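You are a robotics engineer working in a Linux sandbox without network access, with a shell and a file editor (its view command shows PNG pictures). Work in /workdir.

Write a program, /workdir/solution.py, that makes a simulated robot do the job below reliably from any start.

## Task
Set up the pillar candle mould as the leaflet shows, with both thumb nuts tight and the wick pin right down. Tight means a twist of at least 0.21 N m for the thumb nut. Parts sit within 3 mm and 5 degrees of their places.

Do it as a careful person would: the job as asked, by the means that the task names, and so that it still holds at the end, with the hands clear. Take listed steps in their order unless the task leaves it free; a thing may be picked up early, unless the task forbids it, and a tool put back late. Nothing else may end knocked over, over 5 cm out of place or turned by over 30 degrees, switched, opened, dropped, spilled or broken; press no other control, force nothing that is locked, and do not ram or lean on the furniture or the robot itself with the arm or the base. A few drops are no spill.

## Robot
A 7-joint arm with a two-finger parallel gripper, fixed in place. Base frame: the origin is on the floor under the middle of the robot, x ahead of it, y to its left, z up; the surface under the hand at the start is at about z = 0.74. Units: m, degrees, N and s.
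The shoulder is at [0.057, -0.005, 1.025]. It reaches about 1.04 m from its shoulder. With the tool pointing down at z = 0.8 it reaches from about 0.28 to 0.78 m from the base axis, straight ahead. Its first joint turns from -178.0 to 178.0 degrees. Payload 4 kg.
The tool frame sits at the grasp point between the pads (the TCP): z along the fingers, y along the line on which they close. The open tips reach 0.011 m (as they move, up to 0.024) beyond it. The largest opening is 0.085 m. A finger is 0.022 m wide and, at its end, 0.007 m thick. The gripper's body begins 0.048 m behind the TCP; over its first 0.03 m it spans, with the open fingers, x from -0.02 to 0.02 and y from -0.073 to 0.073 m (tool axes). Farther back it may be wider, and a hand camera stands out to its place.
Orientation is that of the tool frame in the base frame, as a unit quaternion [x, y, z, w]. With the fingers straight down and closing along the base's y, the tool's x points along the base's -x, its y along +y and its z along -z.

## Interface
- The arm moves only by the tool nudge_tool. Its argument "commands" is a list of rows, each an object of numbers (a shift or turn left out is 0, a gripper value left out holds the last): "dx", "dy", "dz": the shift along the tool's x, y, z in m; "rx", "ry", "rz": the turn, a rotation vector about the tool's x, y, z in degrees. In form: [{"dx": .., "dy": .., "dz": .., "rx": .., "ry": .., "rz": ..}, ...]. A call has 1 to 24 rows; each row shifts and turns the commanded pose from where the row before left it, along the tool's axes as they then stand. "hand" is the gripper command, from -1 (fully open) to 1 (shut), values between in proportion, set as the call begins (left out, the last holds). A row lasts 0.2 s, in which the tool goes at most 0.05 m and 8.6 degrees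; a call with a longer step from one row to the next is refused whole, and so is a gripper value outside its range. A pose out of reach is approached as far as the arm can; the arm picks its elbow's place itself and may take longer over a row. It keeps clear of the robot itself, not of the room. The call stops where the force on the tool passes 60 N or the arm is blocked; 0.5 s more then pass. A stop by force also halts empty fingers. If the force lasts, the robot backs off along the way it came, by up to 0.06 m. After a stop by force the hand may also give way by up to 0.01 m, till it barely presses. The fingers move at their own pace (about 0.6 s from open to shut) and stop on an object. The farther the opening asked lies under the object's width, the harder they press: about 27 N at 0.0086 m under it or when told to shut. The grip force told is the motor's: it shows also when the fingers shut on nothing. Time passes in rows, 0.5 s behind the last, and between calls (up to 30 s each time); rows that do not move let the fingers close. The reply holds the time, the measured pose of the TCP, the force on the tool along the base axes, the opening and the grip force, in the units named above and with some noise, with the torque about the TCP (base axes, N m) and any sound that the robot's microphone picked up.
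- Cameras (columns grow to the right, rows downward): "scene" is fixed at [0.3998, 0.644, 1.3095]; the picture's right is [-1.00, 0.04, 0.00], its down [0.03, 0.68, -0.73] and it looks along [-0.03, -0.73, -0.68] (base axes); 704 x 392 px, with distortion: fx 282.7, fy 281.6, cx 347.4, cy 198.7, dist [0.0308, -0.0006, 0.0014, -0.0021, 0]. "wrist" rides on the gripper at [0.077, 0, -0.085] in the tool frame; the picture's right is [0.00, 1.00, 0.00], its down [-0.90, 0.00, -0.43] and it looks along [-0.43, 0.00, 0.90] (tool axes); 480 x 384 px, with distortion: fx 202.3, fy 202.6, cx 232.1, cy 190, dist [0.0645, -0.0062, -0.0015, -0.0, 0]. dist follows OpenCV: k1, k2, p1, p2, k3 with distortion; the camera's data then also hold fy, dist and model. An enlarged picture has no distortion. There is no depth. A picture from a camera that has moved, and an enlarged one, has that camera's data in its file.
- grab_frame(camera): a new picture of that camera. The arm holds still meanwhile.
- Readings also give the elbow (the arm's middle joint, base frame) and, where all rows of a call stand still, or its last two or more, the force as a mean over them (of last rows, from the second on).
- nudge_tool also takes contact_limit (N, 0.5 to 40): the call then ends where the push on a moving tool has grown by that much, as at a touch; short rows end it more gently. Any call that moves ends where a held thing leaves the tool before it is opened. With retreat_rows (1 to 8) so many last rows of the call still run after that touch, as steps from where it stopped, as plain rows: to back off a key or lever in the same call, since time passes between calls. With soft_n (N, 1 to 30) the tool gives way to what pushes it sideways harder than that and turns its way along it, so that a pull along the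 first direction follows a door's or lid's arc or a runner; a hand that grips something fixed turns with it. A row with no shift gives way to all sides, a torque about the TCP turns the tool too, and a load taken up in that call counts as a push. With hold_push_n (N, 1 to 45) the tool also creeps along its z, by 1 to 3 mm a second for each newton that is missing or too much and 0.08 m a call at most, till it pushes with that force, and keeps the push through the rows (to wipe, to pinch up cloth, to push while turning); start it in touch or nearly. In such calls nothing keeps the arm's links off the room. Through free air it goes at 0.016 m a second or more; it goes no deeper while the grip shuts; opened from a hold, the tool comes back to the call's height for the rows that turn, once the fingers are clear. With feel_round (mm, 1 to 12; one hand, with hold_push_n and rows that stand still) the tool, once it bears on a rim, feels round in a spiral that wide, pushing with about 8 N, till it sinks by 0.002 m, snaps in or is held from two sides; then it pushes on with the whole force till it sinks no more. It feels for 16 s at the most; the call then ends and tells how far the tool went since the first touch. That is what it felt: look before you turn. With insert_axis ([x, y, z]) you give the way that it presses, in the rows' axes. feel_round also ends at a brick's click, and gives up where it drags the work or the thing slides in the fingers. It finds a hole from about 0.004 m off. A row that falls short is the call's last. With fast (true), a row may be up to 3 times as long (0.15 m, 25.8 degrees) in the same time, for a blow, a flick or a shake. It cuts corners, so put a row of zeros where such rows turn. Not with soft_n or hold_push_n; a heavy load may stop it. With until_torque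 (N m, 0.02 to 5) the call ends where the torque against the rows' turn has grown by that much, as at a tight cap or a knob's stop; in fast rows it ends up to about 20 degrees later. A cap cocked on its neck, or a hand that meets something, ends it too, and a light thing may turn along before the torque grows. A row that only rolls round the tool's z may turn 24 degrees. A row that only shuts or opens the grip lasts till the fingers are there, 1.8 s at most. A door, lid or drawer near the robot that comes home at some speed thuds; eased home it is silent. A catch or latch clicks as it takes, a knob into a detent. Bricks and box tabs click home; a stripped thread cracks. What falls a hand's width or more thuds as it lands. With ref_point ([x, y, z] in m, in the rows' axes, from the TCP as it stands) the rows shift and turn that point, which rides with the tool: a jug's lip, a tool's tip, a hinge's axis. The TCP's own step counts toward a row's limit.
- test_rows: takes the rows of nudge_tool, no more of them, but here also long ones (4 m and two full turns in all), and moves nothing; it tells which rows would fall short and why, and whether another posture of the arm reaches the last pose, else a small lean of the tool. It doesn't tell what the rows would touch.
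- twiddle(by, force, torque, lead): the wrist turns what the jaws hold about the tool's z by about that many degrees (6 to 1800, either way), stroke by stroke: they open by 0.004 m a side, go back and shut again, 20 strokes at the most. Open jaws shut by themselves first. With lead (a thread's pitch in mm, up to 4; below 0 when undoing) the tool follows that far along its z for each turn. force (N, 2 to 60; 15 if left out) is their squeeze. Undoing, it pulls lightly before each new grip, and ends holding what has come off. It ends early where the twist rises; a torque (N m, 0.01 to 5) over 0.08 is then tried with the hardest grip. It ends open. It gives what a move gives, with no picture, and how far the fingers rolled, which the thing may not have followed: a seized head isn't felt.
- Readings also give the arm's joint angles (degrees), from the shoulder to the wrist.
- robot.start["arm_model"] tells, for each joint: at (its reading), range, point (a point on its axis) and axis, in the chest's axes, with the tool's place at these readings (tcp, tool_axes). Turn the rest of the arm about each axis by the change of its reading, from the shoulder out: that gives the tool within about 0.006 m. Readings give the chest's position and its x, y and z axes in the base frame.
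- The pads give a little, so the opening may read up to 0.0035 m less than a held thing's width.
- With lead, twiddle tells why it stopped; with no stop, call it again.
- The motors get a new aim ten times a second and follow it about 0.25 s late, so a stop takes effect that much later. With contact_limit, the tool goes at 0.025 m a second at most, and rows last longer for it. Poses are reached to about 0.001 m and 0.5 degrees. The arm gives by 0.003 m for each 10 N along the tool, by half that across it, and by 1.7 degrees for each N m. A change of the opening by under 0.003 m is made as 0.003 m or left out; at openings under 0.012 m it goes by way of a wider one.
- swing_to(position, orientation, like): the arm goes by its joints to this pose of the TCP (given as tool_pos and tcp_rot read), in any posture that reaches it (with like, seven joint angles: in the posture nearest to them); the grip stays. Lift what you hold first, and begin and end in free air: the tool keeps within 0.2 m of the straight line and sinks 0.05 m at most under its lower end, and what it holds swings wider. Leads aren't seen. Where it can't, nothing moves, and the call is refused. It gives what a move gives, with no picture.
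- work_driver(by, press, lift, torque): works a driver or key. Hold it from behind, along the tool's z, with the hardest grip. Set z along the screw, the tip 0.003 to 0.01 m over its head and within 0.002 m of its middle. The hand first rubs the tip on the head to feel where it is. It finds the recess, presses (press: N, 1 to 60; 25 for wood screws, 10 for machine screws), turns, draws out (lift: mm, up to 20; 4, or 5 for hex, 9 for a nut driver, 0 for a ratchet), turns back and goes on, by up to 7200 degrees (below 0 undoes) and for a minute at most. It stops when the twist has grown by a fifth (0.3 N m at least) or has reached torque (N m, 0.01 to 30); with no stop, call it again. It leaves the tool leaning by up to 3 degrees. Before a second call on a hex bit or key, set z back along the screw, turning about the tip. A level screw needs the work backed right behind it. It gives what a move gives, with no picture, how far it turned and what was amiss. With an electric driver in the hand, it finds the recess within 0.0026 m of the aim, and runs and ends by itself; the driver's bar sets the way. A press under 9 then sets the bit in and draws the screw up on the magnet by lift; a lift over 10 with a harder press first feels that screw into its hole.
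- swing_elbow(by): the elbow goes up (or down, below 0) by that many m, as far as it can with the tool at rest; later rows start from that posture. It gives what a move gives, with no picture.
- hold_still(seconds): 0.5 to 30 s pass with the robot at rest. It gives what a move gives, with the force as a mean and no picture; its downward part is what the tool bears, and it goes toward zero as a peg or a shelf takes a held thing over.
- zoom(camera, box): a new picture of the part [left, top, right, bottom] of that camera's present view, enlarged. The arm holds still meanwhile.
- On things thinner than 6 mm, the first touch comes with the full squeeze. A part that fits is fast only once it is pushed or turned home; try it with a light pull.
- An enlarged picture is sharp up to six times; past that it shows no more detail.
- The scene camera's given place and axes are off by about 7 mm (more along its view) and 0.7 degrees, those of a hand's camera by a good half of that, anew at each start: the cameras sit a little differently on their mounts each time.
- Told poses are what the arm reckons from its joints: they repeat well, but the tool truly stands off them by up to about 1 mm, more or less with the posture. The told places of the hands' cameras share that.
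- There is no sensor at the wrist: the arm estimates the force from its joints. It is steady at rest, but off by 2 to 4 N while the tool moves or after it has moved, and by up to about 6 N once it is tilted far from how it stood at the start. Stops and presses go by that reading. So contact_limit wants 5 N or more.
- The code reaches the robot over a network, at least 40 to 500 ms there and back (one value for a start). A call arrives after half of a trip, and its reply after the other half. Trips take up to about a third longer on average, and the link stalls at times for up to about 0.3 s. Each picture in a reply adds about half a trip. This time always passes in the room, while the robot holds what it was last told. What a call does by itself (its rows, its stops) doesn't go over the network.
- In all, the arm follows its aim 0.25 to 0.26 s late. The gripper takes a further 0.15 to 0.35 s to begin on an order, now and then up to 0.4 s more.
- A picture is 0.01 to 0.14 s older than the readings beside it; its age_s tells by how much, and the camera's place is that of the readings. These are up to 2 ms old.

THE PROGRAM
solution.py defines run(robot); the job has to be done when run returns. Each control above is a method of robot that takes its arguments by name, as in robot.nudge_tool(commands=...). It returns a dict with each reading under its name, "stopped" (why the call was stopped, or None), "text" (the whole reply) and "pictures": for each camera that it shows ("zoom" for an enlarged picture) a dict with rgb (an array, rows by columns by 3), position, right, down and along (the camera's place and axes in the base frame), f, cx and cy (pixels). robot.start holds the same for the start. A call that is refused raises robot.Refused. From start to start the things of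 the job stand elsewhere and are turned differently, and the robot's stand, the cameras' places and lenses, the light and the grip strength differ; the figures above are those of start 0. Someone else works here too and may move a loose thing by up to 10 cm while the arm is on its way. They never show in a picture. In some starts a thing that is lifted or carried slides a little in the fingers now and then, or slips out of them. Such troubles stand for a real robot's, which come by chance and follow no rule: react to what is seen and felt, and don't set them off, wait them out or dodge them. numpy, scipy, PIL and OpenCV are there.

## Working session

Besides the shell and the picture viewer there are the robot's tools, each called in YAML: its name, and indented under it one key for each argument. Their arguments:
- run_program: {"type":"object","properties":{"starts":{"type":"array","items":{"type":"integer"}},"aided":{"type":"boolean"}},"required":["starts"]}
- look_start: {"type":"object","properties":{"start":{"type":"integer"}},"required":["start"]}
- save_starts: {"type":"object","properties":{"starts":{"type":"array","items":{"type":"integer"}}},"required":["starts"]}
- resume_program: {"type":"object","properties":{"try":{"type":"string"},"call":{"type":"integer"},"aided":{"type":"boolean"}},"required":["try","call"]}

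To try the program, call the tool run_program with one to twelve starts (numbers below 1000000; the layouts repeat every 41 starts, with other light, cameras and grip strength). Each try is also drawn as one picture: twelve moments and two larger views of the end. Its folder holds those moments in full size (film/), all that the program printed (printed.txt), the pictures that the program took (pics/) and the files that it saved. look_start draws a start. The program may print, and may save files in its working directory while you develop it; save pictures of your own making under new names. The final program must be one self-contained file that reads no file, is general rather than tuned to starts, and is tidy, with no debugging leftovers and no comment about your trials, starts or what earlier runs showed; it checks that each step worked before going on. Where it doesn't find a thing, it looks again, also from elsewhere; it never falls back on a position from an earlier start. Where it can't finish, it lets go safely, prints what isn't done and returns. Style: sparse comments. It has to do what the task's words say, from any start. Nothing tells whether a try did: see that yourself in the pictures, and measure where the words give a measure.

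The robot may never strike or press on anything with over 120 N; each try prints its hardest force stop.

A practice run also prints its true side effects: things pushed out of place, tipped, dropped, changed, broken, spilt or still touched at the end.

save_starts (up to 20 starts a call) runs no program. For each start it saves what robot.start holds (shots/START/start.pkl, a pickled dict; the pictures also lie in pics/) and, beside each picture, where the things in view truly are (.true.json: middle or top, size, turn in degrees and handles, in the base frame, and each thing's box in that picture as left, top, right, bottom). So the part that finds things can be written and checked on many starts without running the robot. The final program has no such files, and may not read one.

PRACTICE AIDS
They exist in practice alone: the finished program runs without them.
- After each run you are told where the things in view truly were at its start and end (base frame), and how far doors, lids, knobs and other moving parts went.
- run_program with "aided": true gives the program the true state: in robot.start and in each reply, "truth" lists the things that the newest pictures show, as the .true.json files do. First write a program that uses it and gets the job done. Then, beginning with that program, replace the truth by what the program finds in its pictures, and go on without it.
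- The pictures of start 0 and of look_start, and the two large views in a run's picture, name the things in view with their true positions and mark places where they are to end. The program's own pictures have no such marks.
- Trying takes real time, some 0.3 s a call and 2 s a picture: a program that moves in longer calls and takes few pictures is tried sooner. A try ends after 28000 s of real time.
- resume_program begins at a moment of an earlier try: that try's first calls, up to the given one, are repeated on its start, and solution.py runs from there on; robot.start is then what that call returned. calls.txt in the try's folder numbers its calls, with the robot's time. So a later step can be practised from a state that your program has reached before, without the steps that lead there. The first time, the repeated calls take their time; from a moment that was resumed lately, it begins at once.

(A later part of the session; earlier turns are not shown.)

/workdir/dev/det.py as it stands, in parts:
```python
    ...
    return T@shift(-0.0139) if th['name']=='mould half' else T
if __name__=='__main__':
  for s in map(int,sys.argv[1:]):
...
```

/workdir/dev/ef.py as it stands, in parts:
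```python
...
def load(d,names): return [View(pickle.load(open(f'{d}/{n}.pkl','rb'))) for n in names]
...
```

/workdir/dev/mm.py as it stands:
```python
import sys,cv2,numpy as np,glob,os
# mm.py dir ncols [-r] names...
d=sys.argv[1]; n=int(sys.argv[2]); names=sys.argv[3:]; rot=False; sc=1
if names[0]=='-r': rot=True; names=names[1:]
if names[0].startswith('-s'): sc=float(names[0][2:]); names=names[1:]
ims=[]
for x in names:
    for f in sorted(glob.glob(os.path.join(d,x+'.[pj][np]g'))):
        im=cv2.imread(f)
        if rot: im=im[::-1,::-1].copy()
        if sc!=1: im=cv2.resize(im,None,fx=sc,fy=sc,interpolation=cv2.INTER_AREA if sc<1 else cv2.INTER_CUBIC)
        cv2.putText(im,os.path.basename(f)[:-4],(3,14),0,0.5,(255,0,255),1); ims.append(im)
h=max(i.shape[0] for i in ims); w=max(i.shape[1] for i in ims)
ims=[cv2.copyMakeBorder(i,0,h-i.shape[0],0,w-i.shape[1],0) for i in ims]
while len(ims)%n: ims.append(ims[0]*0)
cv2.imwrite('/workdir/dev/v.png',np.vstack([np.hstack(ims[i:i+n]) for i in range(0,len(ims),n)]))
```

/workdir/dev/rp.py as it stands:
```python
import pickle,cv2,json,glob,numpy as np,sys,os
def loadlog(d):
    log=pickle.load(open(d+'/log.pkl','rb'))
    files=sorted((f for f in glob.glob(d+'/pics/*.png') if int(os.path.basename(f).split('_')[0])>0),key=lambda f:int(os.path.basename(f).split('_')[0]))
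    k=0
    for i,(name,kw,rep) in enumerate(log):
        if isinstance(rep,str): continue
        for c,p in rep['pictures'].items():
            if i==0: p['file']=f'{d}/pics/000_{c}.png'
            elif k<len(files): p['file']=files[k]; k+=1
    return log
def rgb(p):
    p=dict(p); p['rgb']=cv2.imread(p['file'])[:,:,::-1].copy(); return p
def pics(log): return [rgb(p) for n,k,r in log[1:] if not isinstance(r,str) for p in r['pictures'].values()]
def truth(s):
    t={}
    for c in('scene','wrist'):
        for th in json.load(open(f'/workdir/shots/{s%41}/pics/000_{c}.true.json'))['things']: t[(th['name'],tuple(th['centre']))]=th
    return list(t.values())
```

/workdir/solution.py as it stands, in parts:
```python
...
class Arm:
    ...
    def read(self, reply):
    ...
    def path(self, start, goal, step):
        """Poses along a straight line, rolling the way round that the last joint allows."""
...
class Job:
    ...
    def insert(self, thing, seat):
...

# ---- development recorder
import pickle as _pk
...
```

run_program:
  starts: [1,2,4,8]

```text
start 1: the program ran to its end; ended at 819 s after 352 calls; force stops 0; side effects: none; picture: runs/014_start1/film.png
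truly, at the start (base frame, m): mould foot middle [0.546, 0.119, 0.81], turned -13.0 degrees; mould plug middle [0.385, 0.36, 0.751], turned 35.0 degrees; mould half middle [0.5, 0.274, 0.78], turned 106.0 degrees; mould clip middle [0.532, 0.006, 0.77], turned -97.0 degrees; mould half middle [0.495, 0.359, 0.78], turned -69.0 degrees; mould clip middle [0.589, -0.076, 0.77], turned -72.0 degrees; pouring collar middle [0.358, 0.15, 0.75], turned 85.0 degrees; mould bridge middle [0.424, 0.155, 0.751], turned -94.0 degrees; wick pin middle [0.682, -0.127, 0.81], turned -104.0 degrees; thumb nut middle [0.341, -0.016, 0.748], turned 27.0 degrees; thumb nut middle [0.539, -0.047, 0.748], turned -132.0 degrees; pin block middle [0.682, -0.129, 0.76], turned -104.0 degrees; brown wax layer middle [0.65, -0.4, 0.748], turned -90.0 degrees; cream wax layer middle [0.735, -0.4, 0.746], turned -90.0 degrees
truly, at the end (base frame, m): mould foot middle [0.546, 0.119, 0.81], turned -13.0 degrees; mould plug middle [0.547, 0.119, 0.767], turned -37.0 degrees; mould half middle [0.533, 0.123, 0.8], turned 167.0 degrees; mould half middle [0.56, 0.116, 0.8], turned -13.0 degrees; mould clip middle [0.555, 0.158, 0.786], turned -12.0 degrees; pouring collar middle [0.547, 0.119, 0.843], turned 96.0 degrees; mould bridge middle [0.546, 0.119, 0.865], turned 167.0 degrees; wick pin middle [0.547, 0.12, 0.831], turned -102.0 degrees; thumb nut middle [0.488, 0.133, 0.874], turned -82.0 degrees; thumb nut middle [0.605, 0.106, 0.874], turned 154.0 degrees; leaflet middle [0.811, 0.162, 0.873], turned -94.0 degrees; pin block middle [0.682, -0.129, 0.76], turned -104.0 degrees
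0.1]
#282 == checkpoint
#284 o70 see nut q0.92 n108 d <0.6 0.9 1.1|0.3 0.1 0.0>
#285 o71 see foot q0.90 n235 d <0.1 0.7 0.1|0.0 0.0 -0.4>
#287 o72 see nut q0.91 n107 d <-0.3 0.3 0.2|0.0 0.0 0.0>
#288 settle [-0.2 0.3 2.7]mm
#289 settle [0.6 -0.5 1.5]mm
#290 settle [-0.1 -0.3 0.3]mm
#291 in 8 [-0.2 0.2 0.0]mm [-0.3 -0.9 6.0]
#291 == checkpoint
#293 o73 see nut q0.86 n118 d <-0.3 0.6 0.3|-0.0 0.0 0.0>
#293 twiddle {'by': 1800} None 840 6 slack 4.66 [1.4 -0.7 31.6]mm
#295 o74 see nut q0.90 n118 d <-0.0 -0.0 -0.2|0.0 0.0 0.0>
#295 twiddle {'by': np.float64(1262.4)} None 900 6 slack 1.32 [1.4 -0.8 33.6]mm
#299 o75 see nut q0.95 n122 d <0.6 -0.5 -0.0|0.0 0.0 0.0>
#301 o76 see nut q0.98 n122 d <-0.0 0.1 0.0|0.0 0.0 0.0>
#303 down [-0.7 -0.0 0.9]mm [-0.4 0.4 0.3]
#305 o77 see nut q0.97 n119 d <-0.0 0.1 -0.2|0.0 0.0 0.0>
#305 twiddle {'by': np.float64(362.4000000000001)} None 362 4 slack -0.133 [0.7 0.6 30.2]mm
#305 == checkpoint
#307 o78 see nut q0.88 n119 d <-0.4 -0.2 -0.3|0.0 0.0 0.0>
#307 twiddle {'by': 720, 'torque': 0.29} the twist at the wrist rose to the torque asked for 95 3 slack -0.274 [1.4 -0.1 30.4]mm
#307 == checkpoint
#311 o79 see nut q0.89 n122 d <-1.0 0.5 0.0|-0.0 0.0 -0.0>
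#313 o80 see nut q0.95 n122 d <-0.2 -0.4 0.0|-0.0 0.0 -0.0>
#315 down [0.2 -0.0 0.6]mm [1.5 -0.2 -1.3]
#317 o81 see nut q0.92 n121 d <0.0 0.2 -0.3|-0.0 0.0 -0.0>
#317 twiddle {'by': 720, 'torque': 0.29} the twist at the wrist rose to the torque asked for 32 2 slack -0.0338 [0.4 0.4 30.5]mm
#317 == checkpoint
#317 plan pin 3.28
#321 o82 see pin q0.82 n160 d <0.2 -0.4 0.0|0.1 0.7 0.0>
#323 o83 see pin q0.75 n165 d <0.2 -0.1 -0.0|0.0 0.1 0.0>
#325 down [0.7 0.2 1.1]mm [0.2 0.0 -0.5]
#326 grip 0.0182 [0.2 0.4 -0.2]
#327 == checkpoint
#329 o84 see pin q0.81 n138 d <-0.6 -0.1 1.7|-0.2 0.0 -0.0>
#330 o85 see foot q0.98 n269 d <-0.4 -0.3 0.2|0.0 0.0 0.0>
#331 o86 see bridge q0.79 n275 d <0.1 0.1 0.0|0.0 0.0 0.0>
#333 o87 see pin q0.83 n139 d <-0.4 -0.2 0.5|-0.1 -0.1 0.0>
#334 settle [-0.9 -0.4 2.7]mm
#335 settle [0.0 0.7 1.5]mm
#336 settle [-0.2 -0.5 -0.1]mm
#337 settle [0.2 -0.4 -0.1]mm
#338 settle [0.2 -0.4 -0.1]mm
#339 settle [0.1 1.3 0.0]mm
#342 in 8 [0.0 0.0 -1.0]mm [-0.1 -1.3 4.0]
#345 o88 see pin q0.91 n155 d <-0.0 0.0 -1.0|-0.1 0.2 -0.0>
#345 seated pin <-0.4 -0.2 -1.0|-0.1 0.2 -0.0>
#345 == checkpoint
#349 stopped stopped in row 24: the force on the tool changed by as much as was asked; the commanded po
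#349 pressed -1.13 [-0.2 -1.9 0.3]
#351 == checkpoint
The mould is set up.

start 2: the program crashed; ended at 290 s after 179 calls; force stops 0; side effects: pm clip1 is still touched; picture: runs/014_start2/film.png
truly, at the start (base frame, m): mould foot middle [0.516, 0.15, 0.81], turned -87.0 degrees; mould plug middle [0.623, 0.113, 0.751], turned 66.0 degrees; mould half middle [0.41, 0.295, 0.78], turned 141.0 degrees; mould clip middle [0.665, 0.018, 0.77], turned -118.0 degrees; mould half middle [0.544, 0.395, 0.78], turned 141.0 degrees; mould clip middle [0.514, -0.088, 0.77], turned -107.0 degrees; pouring collar middle [0.626, 0.279, 0.75], turned -100.0 degrees; mould bridge middle [0.42, 0.157, 0.751], turned -98.0 degrees; wick pin middle [0.518, 0.01, 0.81], turned -91.0 degrees; thumb nut middle [0.362, 0.024, 0.748], turned 119.0 degrees; thumb nut middle [0.438, -0.061, 0.748], turned -25.0 degrees; pin block middle [0.519, 0.009, 0.76], turned -91.0 degrees
truly, at the end (base frame, m): mould foot middle [0.516, 0.15, 0.81], turned -87.0 degrees; mould half middle [0.518, 0.136, 0.8], turned -85.0 degrees; mould clip middle [0.557, 0.154, 0.786], turned -88.0 degrees; mould half middle [0.515, 0.164, 0.8], turned 95.0 degrees; mould clip middle [0.516, -0.088, 0.887], turned -107.0 degrees; pouring collar middle [0.626, 0.279, 0.75], turned -100.0 degrees; mould bridge middle [0.42, 0.157, 0.751], turned -98.0 degrees; wick pin middle [0.518, 0.01, 0.81], turned -91.0 degrees; thumb nut middle [0.362, 0.024, 0.748], turned 119.0 degrees; thumb nut middle [0.438, -0.061, 0.748], turned -25.0 degrees; pin block middle [0.519, 0.009, 0.76], turned -91.0 degrees; leaflet middle [0.837, 0.156, 0.873], turned -76.0 degrees
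9 grip 0.018 [0.5 -1.1 -2.4]
#150 == checkpoint
#152 o27 see clip q0.73 n101 d <-0.2 -0.9 0.8|-0.3 0.7 0.2>
#153 o28 see foot q0.91 n376 d <-0.2 -0.4 0.1|0.0 0.0 0.0>
#154 o29 see half q0.94 n107 d <-0.0 0.4 -0.0|0.0 0.0 -0.1>
#154 o30 see half q0.94 n110 d <0.7 -0.2 -0.0|0.0 0.0 -0.2>
#156 o31 see clip q0.68 n93 d <0.1 0.2 -0.7|-0.6 -0.6 -0.3>
#157 settle [0.0 -0.4 2.7]mm
#158 settle [-0.7 0.7 1.6]mm
#159 settle [-0.2 0.1 0.5]mm
#161 stopped stopped in row 21: the force on the tool changed by as much as was asked; the commanded po
#161 in 8 [0.1 1.0 -0.3]mm [-0.3 -0.9 -0.2]
#162 firm [0.2 1.0 -0.3]mm [-2.7 -0.4 10.0]
#167 o32 see clip q0.80 n99 d <-1.4 1.6 0.9|-0.2 -0.1 -0.6>
#167 seated clip <-1.4 1.6 0.9|-0.2 -0.1 -0.6>
#167 == checkpoint
#167 plan clip 9.82
#171 o33 see clip q0.86 n128 d <0.3 0.8 0.0|0.0 0.0 -0.1>
#173 o34 see clip q0.85 n112 d <-0.0 -0.3 0.0|0.0 0.0 -0.1>
#175 down [0.3 -0.7 0.6]mm [-1.3 0.4 0.2]
#176 grip 0.018 [-1.4 0.1 0.2]
#177 == checkpoint
Traceback (most recent call last):
  File "solution.py", line 1649, in run
    try: _run(rec)
         ~~~~^^^^^
  File "solution.py", line 1618, in run
    job.assemble()
    ~~~~~~~~~~~~^^
  File "solution.py", line 1600, in assemble
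    if not self.next_step():
           ~~~~~~~~~~~~~~^^
  File "solution.py", line 1573, in next_step
    return self.follow_leaflet()
           ~~~~~~~~~~~~~~~~~~~^^
  File "solution.py", line 1582, in follow_leaflet
    self.fit_held()
    ~~~~~~~~~~~~~^^
  File "solution.py", line 1457, in fit_held
    arm.travel(pulled_in(arm.aloft(goal @ arm.grasp.tool)))
    ~~~~~~~~~~^^^^^^^^^^^^^^^^^^^^^^^^^^^^^^^^^^^^^^^^^^^^^
  File "solution.py", line 1009, in travel
    stopped = self.follow(poses)
  File "solution.py", line 970, in follow
    stopped = self.read(self.robot.nudge_tool(commands=rows, **options))['stopped']
                        ~~~~~~~~~~~~~~~~~~~~~^^^^^^^^^^^^^^^^^^^^^^^^^^
  File "solution.py", line 1636, in f
    try: rep=getattr(s._r,name)(**kw)
             ~~~~~~~~~~~~~~~~~~^^^^^^
Refused: row 1 steps farther than a row can; nothing moved

start 4: the program ran to its end; ended at 521 s after 392 calls; force stops 0; side effects: none; picture: runs/014_start4/film.png
truly, at the start (base frame, m): mould foot middle [0.723, 0.071, 0.81], turned 138.0 degrees; mould plug middle [0.538, 0.273, 0.751], turned -60.0 degrees; mould half middle [0.84, 0.236, 0.78], turned -42.0 degrees; mould clip middle [0.659, -0.052, 0.77], turned -126.0 degrees; mould half middle [0.471, 0.181, 0.78], turned -62.0 degrees; mould clip middle [0.657, -0.106, 0.77], turned -60.0 degrees; pouring collar middle [0.631, 0.211, 0.75], turned -94.0 degrees; mould bridge middle [0.472, 0.061, 0.751], turned -58.0 degrees; wick pin middle [0.644, -0.234, 0.81], turned -125.0 degrees; thumb nut middle [0.515, -0.153, 0.748], turned -14.0 degrees; thumb nut middle [0.585, -0.053, 0.748], turned -140.0 degrees
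truly, at the end (base frame, m): mould foot middle [0.709, 0.074, 0.81], turned 138.0 degrees; mould half middle [0.72, 0.065, 0.8], turned -40.0 degrees; mould half middle [0.699, 0.083, 0.8], turned 140.0 degrees; mould clip middle [0.684, 0.043, 0.786], turned 138.0 degrees; pouring collar middle [0.631, 0.211, 0.75], turned -94.0 degrees; mould bridge middle [0.472, 0.061, 0.751], turned -58.0 degrees; wick pin middle [0.644, -0.234, 0.81], turned -125.0 degrees; thumb nut middle [0.515, -0.153, 0.748], turned -14.0 degrees; thumb nut middle [0.585, -0.053, 0.748], turned -140.0 degrees; pin block middle [0.644, -0.235, 0.76], turned -125.0 degrees
 go into its seat.
#271 SETBACK the clip does not go into its seat
#271 == checkpoint
#273 o65 see clip q0.79 n90 d <0.1 0.2 0.5|0.2 0.2 -0.0>
#274 o66 see foot q0.85 n359 d <0.0 0.2 -0.0|-0.0 0.0 0.0>
#275 o67 see half q0.74 n100 d <-0.4 -1.2 -0.0|0.0 0.0 1.8>
#275 o68 see half q0.76 n102 d <0.9 0.8 -0.0|0.0 0.0 1.6>
#277 o69 see clip q0.81 n91 d <-0.2 -0.1 -0.1|-0.1 -0.1 -0.1>
#278 settle [-0.4 -0.1 2.6]mm
#279 settle [-0.0 0.6 0.5]mm
#280 settle [-0.0 -0.3 -0.7]mm
#282 in 8 [0.2 -0.0 1.0]mm [-2.4 0.4 7.7]
#283 firm [0.3 -0.0 1.0]mm [-3.4 0.3 10.7]
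#288 o70 see clip q0.78 n97 d <-2.1 -1.1 1.6|0.4 -0.1 0.2>
#288 seated clip <-2.1 -1.1 1.6|0.4 -0.1 0.2>
#288 == checkpoint
#288 plan clip 6.9
#292 o71 see clip q0.82 n110 d <1.3 -0.2 0.0|0.0 0.0 0.0>
#294 o72 see clip q0.72 n117 d <-0.4 -0.3 0.0|0.0 0.0 0.1>
#296 down [0.2 0.6 0.5]mm [0.4 0.3 0.3]
#297 grip 0.018 [0.4 0.3 0.3]
#298 == checkpoint
#300 o73 see clip q0.73 n91 d <0.7 0.2 0.4|-1.0 0.5 -0.0>
#301 o74 see foot q0.75 n357 d <-0.9 -0.3 -0.0|-0.0 0.0 0.3>
#302 o75 see half q0.86 n106 d <-0.5 -0.7 0.0|0.0 0.0 1.6>
#302 o76 see half q0.88 n97 d <0.8 0.5 0.0|0.0 0.0 1.5>
#304 o77 see clip q0.71 n90 d <-0.4 -0.0 -0.0|-0.2 0.2 -0.1>
#305 settle [0.2 -0.0 2.7]mm
#306 settle [0.4 -0.0 1.5]mm
#307 settle [0.0 0.2 -1.2]mm
#309 in 8 [-2.0 0.8 0.1]mm [-2.5 0.3 5.3]
#310 firm [-1.9 0.8 0.1]mm [-4.0 0.0 9.1]
#316 o78 see clip q0.71 n96 d <-2.3 0.7 1.8|0.3 0.2 -0.1>
#316 seated clip <-2.3 0.7 1.8|0.3 0.2 -0.1>
#316 == checkpoint
#318 o79 see foot q0.86 n256 d <0.7 -0.0 0.1|0.0 0.0 -0.1>
#319 o80 see clip q0.79 n43 d <0.2 -0.7 0.0|0.0 0.0 0.7>
#319 misfit clip <-2.1 0.0 1.8|0.3 0.2 0.6>
#322 o81 see clip q0.78 n90 d <0.4 0.7 -0.0|0.0 0.0 -0.6>
#324 o82 see clip q0.74 n98 d <-0.2 0.2 0.0|-0.0 0.0 -0.0>
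#326 down [-0.1 0.2 0.1]mm [-0.7 -0.4 0.8]
#327 grip 0.018 [-0.6 -0.4 1.0]
#331 o83 see foot q0.83 n258 d <-0.0 0.1 0.2|0.0 0.0 -0.0>
#332 o84 see clip q0.68 n39 d <-0.4 -0.8 0.0|0.0 0.0 0.2>
#332 misfit clip <-0.4 -0.8 0.0|-0.0 0.0 0.2>
#332 == checkpoint
#334 o85 see foot q0.83 n256 d <-0.1 0.1 0.1|-0.0 0.0 0.0>
#335 o86 see clip q0.82 n45 d <-0.2 0.5 0.0|-0.0 0.0 0.1>
#335 misfit clip <-2.3 -0.6 1.6|0.4 -0.1 0.3>
#338 o87 see clip q0.85 n32 d <0.1 -0.3 -0.0|0.0 0.0 -0.1>
#340 o88 see clip q0.00 n0 d <0.0 -0.0 -0.0|-0.0 0.0 0.0>
Trying again: the clip is not where it was.
#340 SETBACK the clip is not where it was
#340 == checkpoint
#391 match clip 0.338 0.161 <664.9 33.2 740.0|0.0 0.0 141.4>
Stopped: not found: clip.

start 8: the program ran to its end; ended at 324 s after 244 calls; force stops 0; side effects: none; picture: runs/014_start8/film.png
truly, at the start (base frame, m): mould foot middle [0.731, 0.217, 0.81], turned -91.0 degrees; mould plug middle [0.542, -0.1, 0.751], turned -19.0 degrees; mould half middle [0.611, 0.276, 0.78], turned -105.0 degrees; mould clip middle [0.597, 0.027, 0.77], turned -121.0 degrees; mould half middle [0.711, 0.369, 0.78], turned -47.0 degrees; mould clip middle [0.574, -0.012, 0.77], turned -101.0 degrees; pouring collar middle [0.486, 0.304, 0.75], turned -143.0 degrees; mould bridge middle [0.557, 0.152, 0.751], turned -65.0 degrees; wick pin middle [0.68, -0.152, 0.81], turned -57.0 degrees; thumb nut middle [0.535, 0.035, 0.748], turned 53.0 degrees; thumb nut middle [0.739, 0.026, 0.748], turned -118.0 degrees; pin block middle [0.682, -0.153, 0.76], turned -57.0 degrees; brown wax layer middle [0.75, -0.4, 0.748], turned -90.0 degrees
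truly, at the end (base frame, m): mould foot middle [0.713, 0.198, 0.81], turned -82.0 degrees; mould half middle [0.712, 0.212, 0.8], turned 98.0 degrees; mould clip middle [0.675, 0.193, 0.786], turned 98.0 degrees; mould half middle [0.716, 0.184, 0.8], turned -82.0 degrees; pouring collar middle [0.486, 0.304, 0.75], turned -143.0 degrees; mould bridge middle [0.557, 0.152, 0.751], turned -65.0 degrees; thumb nut middle [0.739, 0.026, 0.748], turned -118.0 degrees
2]mm
#115 settle [0.2 -0.0 0.1]mm
#116 in 8 [0.4 0.3 -1.2]mm [-1.1 0.1 4.0]
#117 firm [0.4 0.3 -1.2]mm [-2.0 -0.8 7.7]
#122 o20 see half q0.88 n231 d <-0.1 0.5 -1.4|-0.1 -0.3 0.2>
#122 seated half <-0.1 0.5 -1.4|-0.1 -0.3 0.2>
#122 == checkpoint
#122 plan half 4.84
#126 o21 see half q0.82 n215 d <-0.1 -0.8 0.0|0.0 0.0 0.1>
#128 o22 see half q0.85 n155 d <0.4 0.0 -0.0|0.0 0.0 0.2>
#130 down [0.3 0.1 0.1]mm [-1.1 -0.1 1.6]
#131 grip 0.0064 [-1.3 0.0 1.7]
#132 == checkpoint
#135 o23 see half q0.89 n123 d <1.2 -0.9 0.4|-1.3 0.5 1.1>
#136 o24 see foot q0.77 n297 d <0.1 0.0 -0.8|-0.0 0.0 -0.0>
#138 o25 see half q0.86 n123 d <-0.3 -0.0 0.3|-0.2 0.2 0.1>
#141 settle [0.4 -0.3 2.4]mm
#142 settle [0.5 -0.0 1.5]mm
#143 settle [0.0 -0.2 -0.3]mm
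#145 settle [-0.2 0.5 3.6]mm
#146 settle [0.1 -0.6 1.5]mm
#147 settle [-0.1 -0.5 -0.1]mm
#148 settle [-0.5 0.7 0.7]mm
#149 settle [-0.5 0.6 -1.0]mm
#150 settle [0.3 -0.3 -0.0]mm
#151 in 8 [0.1 0.8 -0.6]mm [-0.8 0.2 4.1]
#152 firm [0.3 0.8 -0.6]mm [-2.4 -0.3 7.8]
#157 o26 see half q0.94 n118 d <0.2 -0.9 0.1|-0.0 0.0 0.3>
#157 seated half <0.2 -0.9 0.1|-0.0 0.0 0.3>
#157 == checkpoint
#159 o27 see foot q0.92 n255 d <-0.2 0.1 -0.0|-0.0 0.0 0.0>
#160 o28 see half q0.85 n163 d <1.0 -0.3 0.0|0.0 0.0 -0.2>
#160 misfit half <0.9 0.3 -1.4|-0.1 -0.3 0.0>
#160 == checkpoint
#162 o29 see foot q0.92 n245 d <-0.0 0.2 -0.1|0.0 0.0 -0.0>
#163 o30 see half q0.90 n163 d <0.1 0.1 0.0|0.0 0.0 0.0>
#163 misfit half <0.2 -0.8 0.1|-0.0 0.0 0.3>
#163 == checkpoint
#163 plan clip 4.72
#167 o31 see clip q0.82 n110 d <0.4 -0.5 0.0|0.0 0.0 -0.4>
#169 o32 see clip q0.68 n133 d <0.2 -0.0 0.0|0.0 0.0 0.1>
#171 down [-0.1 0.3 1.1]mm [-0.5 -0.1 1.8]
#172 grip 0.0179 [-0.8 0.1 1.2]
#173 == checkpoint
#176 o33 see clip q0.66 n108 d <0.9 0.6 0.4|-0.5 0.2 -0.0>
#177 o34 see foot q0.90 n299 d <-0.2 -0.2 0.1|-0.0 0.0 0.0>
#178 o35 see half q0.91 n178 d <0.3 -0.8 0.0|0.0 0.0 0.3>
#178 o36 see half q0.85 n177 d <0.4 0.5 -0.0|0.0 0.0 0.0>
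#180 o37 see clip q0.69 n105 d <0.2 -0.3 0.3|-0.0 -0.3 -0.2>
#181 settle [-0.8 0.5 2.8]mm
#182 settle [0.2 -0.0 2.1]mm
#183 settle [0.0 -0.0 -0.2]mm
#185 in 8 [0.1 1.4 0.5]mm [-3.2 1.0 8.0]
#186 firm [0.3 1.6 0.4]mm [-4.6 0.6 12.1]
#192 o38 see clip q0.00 n0 d <0.0 0.0 0.0|-0.0 0.0 0.0>
Trying again: the clip is not where it was.
#192 SETBACK the clip is not where it was
#192 == checkpoint
#201 match clip 0.237 0.396 <579.6 4.7 740.0|0.0 0.0 -107.8>
#243 match clip 0.125 0.21 <650.0 194.9 740.0|0.0 0.0 99.9>
Stopped: not found: clip.
```

```bash
cd /workdir && python3 - <<'E'
import pickle,numpy as np
log=pickle.load(open('runs/014_start2/log.pkl','rb'))
for n,k,r in log[-3:]:
    print(n,len(k['commands']),{a:round(b,4) for a,b in k['commands'][0].items()},{a:round(b,4) for a,b in k['commands'][-1].items()}, r if isinstance(r,str) else r['text'][:700])
E
grep -v "match\|settle" runs/014_start4/printed.txt | sed -n '1,135p' | cut -c1-150
```

```text
nudge_tool 2 {'dx': -0.0032, 'dy': 0.0, 'dz': -0.0038, 'rx': -0.0, 'ry': 0.0, 'rz': 0.0} {'dx': -0.0032, 'dy': 0.0, 'dz': -0.0038, 'rx': -0.0, 'ry': 0.0, 'rz': 0.0} time_s: 287.8
tool_pos: [0.5285, -0.0924, 0.8205]
tcp_rot: [0.93, -0.138, -0.338, -0.049]
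force: [-1.6, 0.9, -0.4]
torque: [0.14, -0.17, 0.18]
gripper_width: 0.018
finger_force: 32.6
joint angles: [-13.9, 67.6, -2.9, 46.5, -0.5, 105.9, -5.0]
elbow: [0.4362, -0.0991, 1.185]
joints allow a turn about the tool's z of: [190.0, -200.0]
chest position: [0.0, 0.0002, 1.0247]
chest axes: [[1.0, 0.0, 0.0], [0.0, 1.0, 0.0], [0.0, 0.0, 1.0]]
nudge_tool 24 {'dx': -0.0118, 'dy': 0.0, 'dz': -0.0141, 'rx': -0.0, 'ry': 0.0, 'rz': 0.0} {'dx': 0.0076, 'dy': -0.0004, 'dz': -0.0064, 'rx': -5.1339, 'ry': 0.0013, 'rz': -6.1231} time_s: 290.0
tool_pos: [0.5292, -0.0922, 0.9278]
tcp_rot: [0.931, -0.137, -0.334, -0.051]
force: [1.0, 0.6, 0.4]
torque: [0.06, 0.01, 0.18]
gripper_width: 0.018
finger_force: 33.0
joint angles: [-12.8, 60.6, 0.5, 41.4, -3.2, 117.5, -4.1]
elbow: [0.4159, -0.0871, 1.2318]
out of reach, approached as far as the arm can: row 6 (row 6: joint 6 at its end (1 is at the shoulder); short by 0.004 m and 1.0 degrees)
joints allow a turn about the tool's z of: [170.0, -190.0]
chest position: [0.0, 0.0002, 1.0247]
chest axes: [[1.0, 0.0, 0.0], [0.0, 1.0, 0.0], [0.0, 0.0, 1.0]]
nudge_tool 9 {'dx': -0.0954, 'dy': -0.143, 'dz': 0.0274, 'rx': -86.9929, 'ry': -0.4539, 'rz': -104.4529} {'dx': 0.0026, 'dy': 0.0093, 'dz': -0.0022, 'rx': -5.1349, 'ry': -0.0009, 'rz': -6.1223} row 1 steps farther than a row can; nothing moved
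#0 == checkpoint
#32 calibration [-2.3 4.3 -2.5 -2.4 6.5 -5.3] 0.882 <724.1 71.0 740.0|0.0 0.0 138.2>
#32 == checkpoint
#32 slide foot [-17.0 8.2 0.0]mm -5.57e-17 []
#36 o1 see foot q0.89 n485 d <0.2 -0.3 0.0|0.0 0.0 -0.1>
#38 o2 see foot q0.86 n362 d <-0.3 0.0 0.0|0.0 0.0 0.2>
#40 down [0.0 0.0 1.0]mm [-0.2 0.3 0.6]
#41 grip 0.0633 [-2.8 0.3 2.3]
#46 o3 see foot q0.76 n484 d <-0.9 -0.8 0.0|0.0 0.0 -0.3>
#46 == checkpoint
#46 plan plug 3.48
#49 o4 see plug q0.87 n173 d <0.1 -0.3 0.0|0.0 0.0 0.0>
#51 o5 see plug q0.82 n180 d <-0.5 0.4 0.0|0.0 0.0 0.0>
#53 down [-0.1 -0.5 0.8]mm [-0.3 0.0 0.0]
#54 grip 0.046 [-0.1 0.0 -0.2]
#55 == checkpoint
#57 o6 see plug q0.55 n163 d <-0.5 -0.5 2.7|-0.0 0.2 0.0>
#58 o7 see plug q0.68 n162 d <-1.6 0.0 3.6|-0.1 -0.6 -0.0>
#59 o8 see foot q0.86 n356 d <-0.2 0.4 -1.1|0.0 0.0 0.1>
#61 o9 see plug q0.56 n168 d <0.1 -0.2 0.7|0.2 -0.1 0.0>
#62 o10 see plug q0.66 n167 d <0.1 0.1 0.5|-0.1 -0.2 -0.0>
#69 in 8 [-0.3 -0.2 0.1]mm [-1.5 0.2 3.5]
#72 o11 see plug q0.57 n182 d <2.8 0.1 2.6|0.4 -4.5 -0.0>
#72 seated plug <2.8 0.1 2.6|0.4 -4.5 -0.0>
Trying again: the plug is not in its seat.
#72 SETBACK the plug is not in its seat
#72 == checkpoint
#72 plan plug 6.06
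#76 o12 see plug q0.73 n176 d <-0.0 0.1 0.0|0.0 0.0 -0.0>
#78 o13 see plug q0.58 n180 d <0.1 0.2 0.0|0.0 0.0 -0.0>
#80 down [0.5 0.3 0.6]mm [-0.8 1.1 0.1]
#81 grip 0.046 [-0.6 0.5 -0.5]
#82 == checkpoint
#84 o14 see plug q0.55 n166 d <-2.1 -0.6 2.6|0.4 1.1 0.0>
#85 o15 see plug q0.65 n162 d <-3.1 -0.1 4.6|0.0 0.2 0.0>
#86 o16 see foot q0.96 n380 d <0.0 0.7 -0.2|-0.0 0.0 -0.0>
#88 o17 see plug q0.54 n164 d <-0.8 -0.3 -0.0|-0.1 -0.3 0.0>
#89 o18 see plug q0.63 n164 d <-0.7 0.1 0.8|-0.2 -0.3 -0.0>
#93 in 8 [0.1 0.0 -0.4]mm [-1.3 0.9 3.9]
#96 o19 see plug q0.71 n180 d <2.2 1.0 1.8|1.3 -4.4 -0.0>
#96 seated plug <2.2 1.0 1.8|1.3 -4.4 -0.0>
Trying again: the plug is not in its seat.
#96 SETBACK the plug is not in its seat
#96 == checkpoint
#96 plan plug 6.39
#100 o20 see plug q0.86 n176 d <0.3 -0.2 -0.0|0.0 0.0 0.0>
#102 o21 see plug q0.72 n180 d <-0.5 0.1 -0.0|-0.0 0.0 -0.0>
#104 down [-0.3 -0.4 0.8]mm [-0.6 0.9 0.9]
#105 grip 0.0444 [-0.3 1.2 0.1]
#106 == checkpoint
#108 o22 see plug q0.54 n148 d <-0.7 -1.0 2.3|0.6 0.5 0.0>
#109 o23 see plug q0.60 n146 d <-1.9 -0.6 3.8|0.3 -0.4 0.0>
#110 o24 see foot q0.96 n358 d <-0.2 -0.1 0.0|-0.0 0.0 0.0>
#112 o25 see plug q0.55 n146 d <-0.1 0.0 0.2|0.0 -0.3 -0.0>
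#113 o26 see plug q0.63 n146 d <0.2 0.1 -0.7|0.1 0.4 -0.0>
#117 in 8 [0.6 1.1 0.1]mm [-1.5 1.6 5.1]
#120 o27 see plug q0.84 n178 d <-0.3 0.1 -0.4|-0.3 -0.1 0.0>
#120 seated plug <-0.3 0.1 -0.4|-0.3 -0.1 0.0>
#120 == checkpoint
#125 pressed -2.46 [-12.2 -2.2 37.1]
#126 stopped stopped in row 2: the held thing left the tool; the commanded pose is now the measured one
#127 == checkpoint
#127 plan half 6.59
#131 o28 see half q0.79 n220 d <0.9 -1.8 0.0|0.0 0.0 0.0>
#133 o29 see half q0.69 n231 d <-0.5 -0.0 0.0|0.0 0.0 0.2>
#135 down [0.0 -0.3 0.6]mm [-1.0 0.5 0.2]
#136 grip 0.0064 [-1.2 0.5 0.1]
#137 == checkpoint
#139 o30 see half q0.82 n186 d <-0.1 0.8 1.5|1.3 -0.3 -0.7>
#140 o31 see foot q0.88 n304 d <-0.1 0.4 -0.2|0.0 0.0 -0.1>
#142 o32 see half q0.84 n186 d <0.0 0.3 -0.5|0.0 0.1 -0.1>
#155 in 8 [0.4 -0.3 -0.6]mm [-0.8 1.4 3.4]
#156 firm [0.4 -0.2 -0.6]mm [-0.8 1.2 7.6]
#161 o33 see half q0.83 n217 d <0.3 -0.2 -0.5|-0.3 -0.2 0.7>
#161 seated half <0.3 -0.2 -0.5|-0.3 -0.2 0.7>
#161 == checkpoint
#161 plan half 1.15
#165 o34 see half q0.93 n238 d <-0.4 0.5 0.0|0.0 0.0 -0.3>
#167 o35 see half q0.92 n183 d <-0.1 -0.7 0.0|0.0 0.0 0.1>
#169 down [0.2 0.1 0.3]mm [-0.3 0.9 1.0]
#170 grip 0.0056 [-0.6 1.1 0.1]
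#171 == checkpoint
#174 o36 see half q0.83 n148 d <-1.1 -0.1 -0.7|0.2 0.4 0.9>
#175 o37 see foot q0.94 n327 d <0.5 -0.3 0.4|0.0 0.0 0.1>
#177 o38 see half q0.84 n147 d <0.0 0.4 0.7|0.0 0.1 -0.1>
#191 in 8 [0.6 0.1 -0.4]mm [-1.2 -0.3 3.7]
#192 firm [0.8 0.1 -0.4]mm [-1.9 -1.0 7.8]
#197 o39 see half q0.59 n97 d <0.1 -0.0 -2.3|0.7 0.1 0.3>
#197 seated half <0.1 -0.0 -2.3|0.7 0.1 0.3>
#197 == checkpoint
#199 o40 see foot q0.89 n264 d <0.0 -1.0 -0.1|-0.0 0.0 -0.0>
#200 o41 see half q0.82 n194 d <1.3 -0.1 0.0|-0.0 0.0 -0.7>
#200 misfit half <1.6 -0.3 -0.5|-0.3 -0.2 0.0>
#203 o42 see half q0.80 n214 d <0.1 -1.0 -0.0|0.0 0.0 -0.3>
#205 o43 see half q0.78 n233 d <-0.4 -0.2 0.0|0.0 0.0 0.0>
#207 down [-0.1 -0.0 0.1]mm [-0.1 0.5 0.3]
#208 grip 0.0056 [0.0 1.3 0.1]
#212 o44 see foot q0.86 n267 d <-0.0 0.8 -0.3|0.0 0.0 -0.0>
#213 o45 see half q0.92 n167 d <0.9 0.3 -0.0|0.0 0.0 0.5>
#213 misfit half <0.9 0.3 0.0|0.0 0.0 0.5>
#213 == checkpoint
#215 o46 see foot q0.87 n264 d <0.5 -0.0 -1.1|-0.0 0.0 -0.0>
#216 o47 see half q0.63 n148 d <-0.7 0.7 0.0|-0.0 0.0 -0.4>
#216 misfit half <-0.6 0.7 -2.3|0.7 0.1 -0.1>
#216 == checkpoint
#216 plan clip 4.55
#219 o48 see clip q0.78 n110 d <1.2 -0.4 0.0|0.0 0.0 0.1>
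#221 o49 see clip q0.77 n116 d <-0.9 0.3 0.0|0.0 0.0 0.4>
#223 down [-0.7 -0.1 0.3]mm [-0.4 0.3 0.5]
#224 grip 0.018 [-0.4 0.6 -1.2]
#225 == checkpoint
#228 o50 see clip q0.75 n90 d <0.1 0.1 0.6|0.3 -0.2 -0.1>
#229 o51 see foot q0.85 n359 d <-0.2 0.1 0.6|0.0 0.0 -0.1>
#230 o52 see half q0.72 n100 d <-0.3 -0.8 0.0|0.0 0.0 1.4>
#230 o53 see half q0.69 n96 d <1.1 0.9 0.0|0.0 0.0 0.7>
#232 o54 see clip q0.67 n89 d <-0.1 0.2 0.0|-0.1 0.4 -0.1>
#237 stopped stopped in row 5: the force on the tool changed by as much as was asked; the commanded pos
#237 in 8 [0.3 -0.7 86.3]mm [0.1 0.4 0.1]
#238 felt [1.7 -0.7 86.4]mm [-3.1 0.6 8.0] None
#243 o55 see clip q0.74 n91 d <-0.3 -0.3 0.3|0.1 -0.2 0.0>
#244 o56 see foot q0.84 n362 d <-0.1 0.1 0.3|-0.0 0.0 -0.0>
#245 o57 see half q0.79 n102 d <-0.7 -0.3 0.0|0.0 0.0 1.6>
#245 o58 see half q0.76 n102 d <1.0 0.7 0.0|0.0 0.0 1.7>
#247 o59 see clip q0.70 n88 d <-0.5 0.3 -0.2|-0.1 0.3 -0.1>
#252 stopped stopped in row 5: the force on the tool changed by as much as was asked; the commanded pos
#252 in 8 [0.5 -0.5 85.9]mm [-1.0 0.4 1.2]
#253 felt [0.2 -0.4 85.8]mm [-0.7 -0.2 8.1] None
#258 o60 see clip q0.76 n91 d <-0.1 -0.1 0.5|0.1 -0.3 0.1>
#259 o61 see foot q0.86 n361 d <0.1 -0.2 0.0|-0.0 0.0 0.0>
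#260 o62 see half q0.75 n99 d <-0.7 -1.1 0.0|0.0 0.0 1.7>
#260 o63 see half q0.75 n94 d <1.1 0.7 -0.0|0.0 0.0 1.7>
#262 o64 see clip q0.81 n90 d <0.0 -0.1 0.2|-0.2 0.1 0.0>
#266 stopped stopped in row 5: the force on the tool changed by as much as was asked; the commanded pos
#266 in 8 [0.5 -0.5 85.2]mm [0.0 0.4 -0.5]
#267 felt [1.1 0.7 84.9]mm [-1.1 -0.3 7.3] None
```

```bash
cd /workdir && python3 dev/mm.py runs/014_start4 4 o006 o007 o011 o019 o025 o026 o027 o039 o045 o047 o052 o053 o054 o070 o080 o086
```

```text
(no output)
```

View /workdir/dev/v.png

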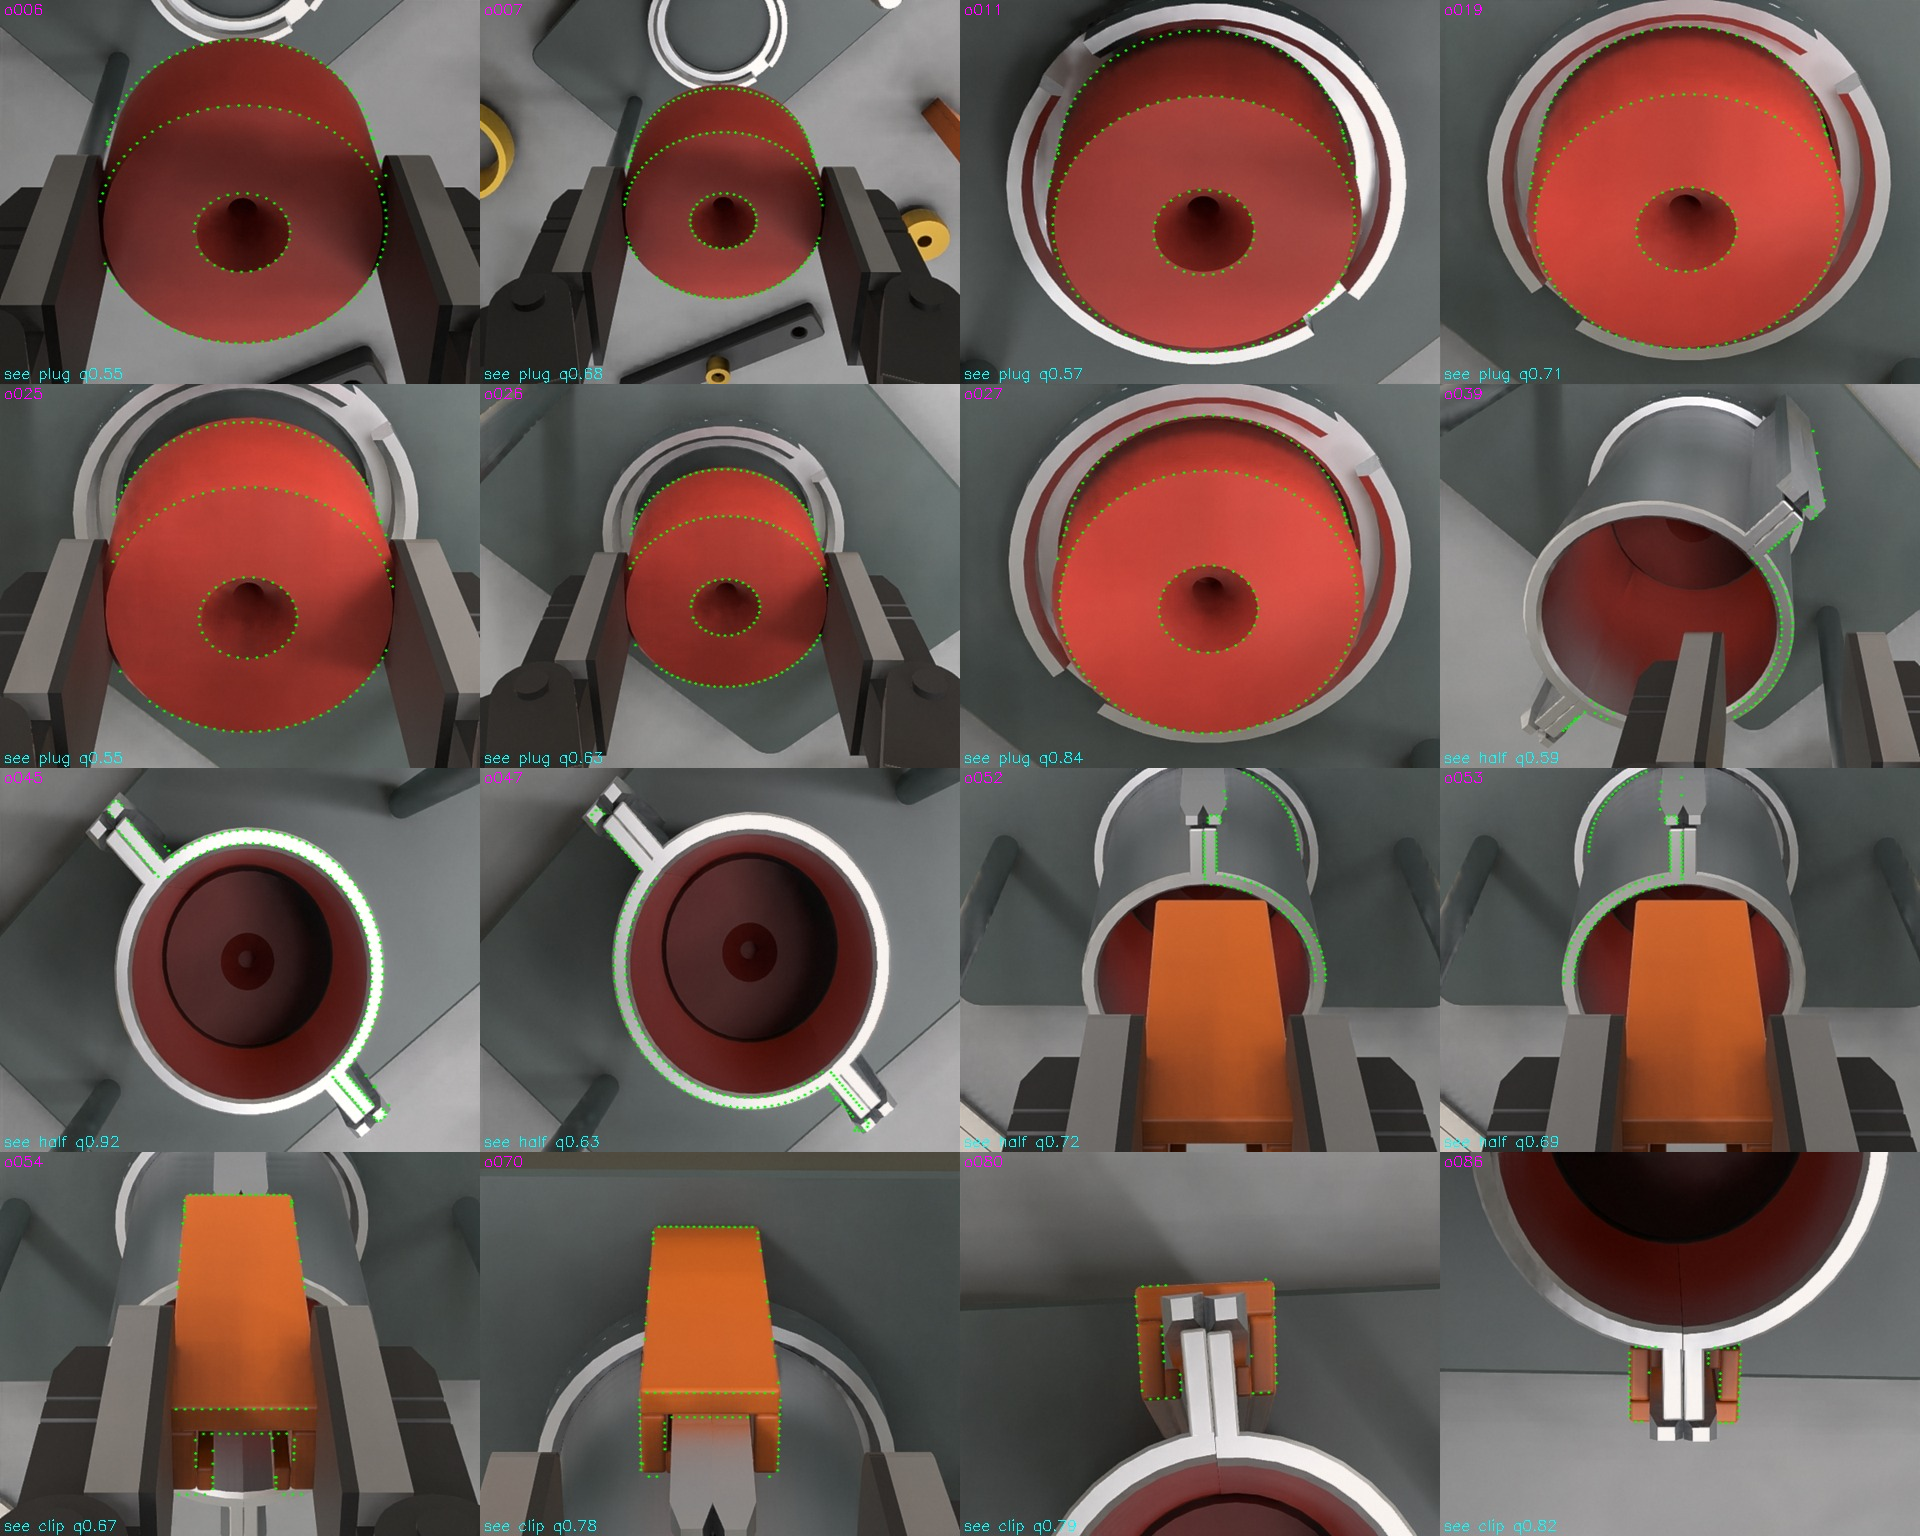

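```bash
cd /workdir && cat > dev/replay.py <<'E'
# replays a run's own solution.py on its log and collects the fits
import sys,pickle,os,io,contextlib; sys.path.insert(0,'/workdir/dev')
from rp import *
class Fake:
    class Refused(Exception): pass
    def __init__(s,log):
        s.log=log; s.i=0; s.start=s.full(log[0][2])
    def full(s,r):
        r=dict(r); r['pictures']={k:rgb(p) for k,p in r['pictures'].items()}; return r
    def __getattr__(s,name):
        def f(**kw):
            s.i+=1
            if s.i>=len(s.log): raise KeyboardInterrupt
            n,k,r=s.log[s.i]; assert n==name,(s.i,n,name)
            if isinstance(r,str): raise s.Refused(r)
            return s.full(r)
        return f
for d in sys.argv[1:]:
    src=open(d+'/solution.py').read(); src=src[:src.index('# ---- development recorder')]
    G={'__name__':'x'}; exec(src,G); fits=[]; rob=Fake(loadlog(d))
    V0=G['View'].__init__
    def init(s,picture,tool,opening,mount): V0(s,picture,tool,opening,mount); s.src=({k:v for k,v in picture.items() if k!='rgb'},tool,opening)
    G['View'].__init__=init
    M0=G['View'].mount
    def mnt(s,c): M0(s,c); s.m=c
    G['View'].mount=mnt
    def show(f,tag):
        fits.append(dict(o=len(fits)+1,call=rob.i,shape=f.shape.name,guess=f.guess,pivot=f.pivot,span=f.span,pose=f.pose,q=f.quality,n=f.count,
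           others=[(s.name,T) for s,T in f.others],views=[(*v.src,v.m) for v in f.views],by=[x.function for x in __import__('inspect').stack()[2:5]]))
    G['show']=show; G['checkpoint']=lambda j:None; G['note']=lambda *a:None
    try:
        with contextlib.redirect_stdout(io.StringIO()): G['run'](rob)
    except BaseException as e: print('ended',repr(e)[:80])
    pickle.dump(fits,open(d+'/fits.pkl','wb')); print(d,len(fits),rob.i,len(rob.log))
E
for d in runs/014_start{1,2}; do python3 dev/replay.py $d; done & for d in runs/014_start{4,8}; do python3 dev/replay.py $d; done; wait; grep "settle\|in 8\|felt" runs/014_start4/printed.txt | sed -n '/^#23[0-9]/,/^#282/p'; grep -h "settle\|in 8\|felt\|see clip\|misfit" runs/014_start1/printed.txt | sed -n '/see clip/,/misfit clip/p' | cut -c1-100
```

```text
runs/014_start1 88 352 353
runs/014_start4 88 392 393
ended Refused('row 1 steps farther than a row can; nothing moved')
runs/014_start2 34 179 180
runs/014_start8 38 244 245
#233 settle [-0.4 -0.5 2.7]mm
#234 settle [-0.1 0.5 1.1]mm
#235 settle [-0.1 0.4 1.2]mm
#236 settle [-0.1 0.1 1.1]mm
#237 in 8 [0.3 -0.7 86.3]mm [0.1 0.4 0.1]
#238 felt [1.7 -0.7 86.4]mm [-3.1 0.6 8.0] None
#248 settle [0.2 -0.2 2.0]mm
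#249 settle [0.1 -0.3 0.5]mm
#250 settle [-0.1 0.4 0.6]mm
#251 settle [-0.1 0.3 0.6]mm
#252 in 8 [0.5 -0.5 85.9]mm [-1.0 0.4 1.2]
#253 felt [0.2 -0.4 85.8]mm [-0.7 -0.2 8.1] None
#263 settle [0.3 -0.0 2.2]mm
#264 settle [0.3 -0.1 1.4]mm
#265 settle [0.2 0.1 0.4]mm
#266 in 8 [0.5 -0.5 85.2]mm [0.0 0.4 -0.5]
#267 felt [1.1 0.7 84.9]mm [-1.1 -0.3 7.3] None
#278 settle [-0.4 -0.1 2.6]mm
#279 settle [-0.0 0.6 0.5]mm
#280 settle [-0.0 -0.3 -0.7]mm
#282 in 8 [0.2 -0.0 1.0]mm [-2.4 0.4 7.7]
#137 o25 see clip q0.86 n110 d <-0.1 -0.4 0.0|0.0 0.0 1.0>
#139 o26 see clip q0.74 n119 d <0.1 0.2 0.0|0.0 0.0 0.2>
#145 o27 see clip q0.72 n90 d <0.0 -0.1 0.2|1.0 0.5 0.0>
#149 o31 see clip q0.68 n90 d <-0.1 -0.3 -0.1|0.5 0.0 0.1>
#150 settle [-0.2 0.3 1.9]mm
#151 settle [0.6 -0.2 0.7]mm
#152 settle [-0.4 0.3 -0.1]mm
#153 settle [-0.3 0.4 -0.0]mm
#154 settle [0.6 -0.3 -0.2]mm
#155 settle [-0.4 -0.0 -0.1]mm
#157 in 8 [1.5 -1.3 0.2]mm [1.3 -0.3 0.9]
#163 o32 see clip q0.69 n109 d <2.7 0.2 1.5|0.0 0.3 -0.1>
#167 o33 see clip q0.87 n108 d <-0.0 -0.2 0.0|0.0 0.0 0.8>
#169 o34 see clip q0.75 n119 d <0.0 -0.2 0.0|0.0 0.0 0.2>
#175 o35 see clip q0.65 n94 d <0.9 0.9 1.0|-0.2 1.0 -0.0>
#179 o39 see clip q0.61 n102 d <-0.5 0.3 0.4|0.5 0.0 0.2>
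#180 o40 see clip q0.72 n103 d <-1.8 0.3 1.6|0.1 0.5 0.0>
#181 settle [0.4 -0.4 2.8]mm
#182 settle [-0.4 0.4 1.7]mm
#183 settle [0.5 -0.3 -0.7]mm
#184 settle [0.3 -0.0 -0.2]mm
#186 in 8 [0.1 -0.3 -2.2]mm [1.7 3.6 3.7]
#192 o41 see clip q0.76 n102 d <-0.4 0.8 1.6|0.3 -0.1 0.1>
#195 o43 see clip q0.77 n62 d <-0.1 -0.5 0.0|-0.0 0.0 -0.0>
#195 misfit clip <-0.5 0.3 1.6|0.3 -0.1 0.1>
#198 o45 see clip q0.80 n35 d <-2.8 -0.9 -0.0|0.0 0.0 0.8>
#198 misfit clip <-0.2 -0.8 1.5|0.0 0.3 0.7>
```

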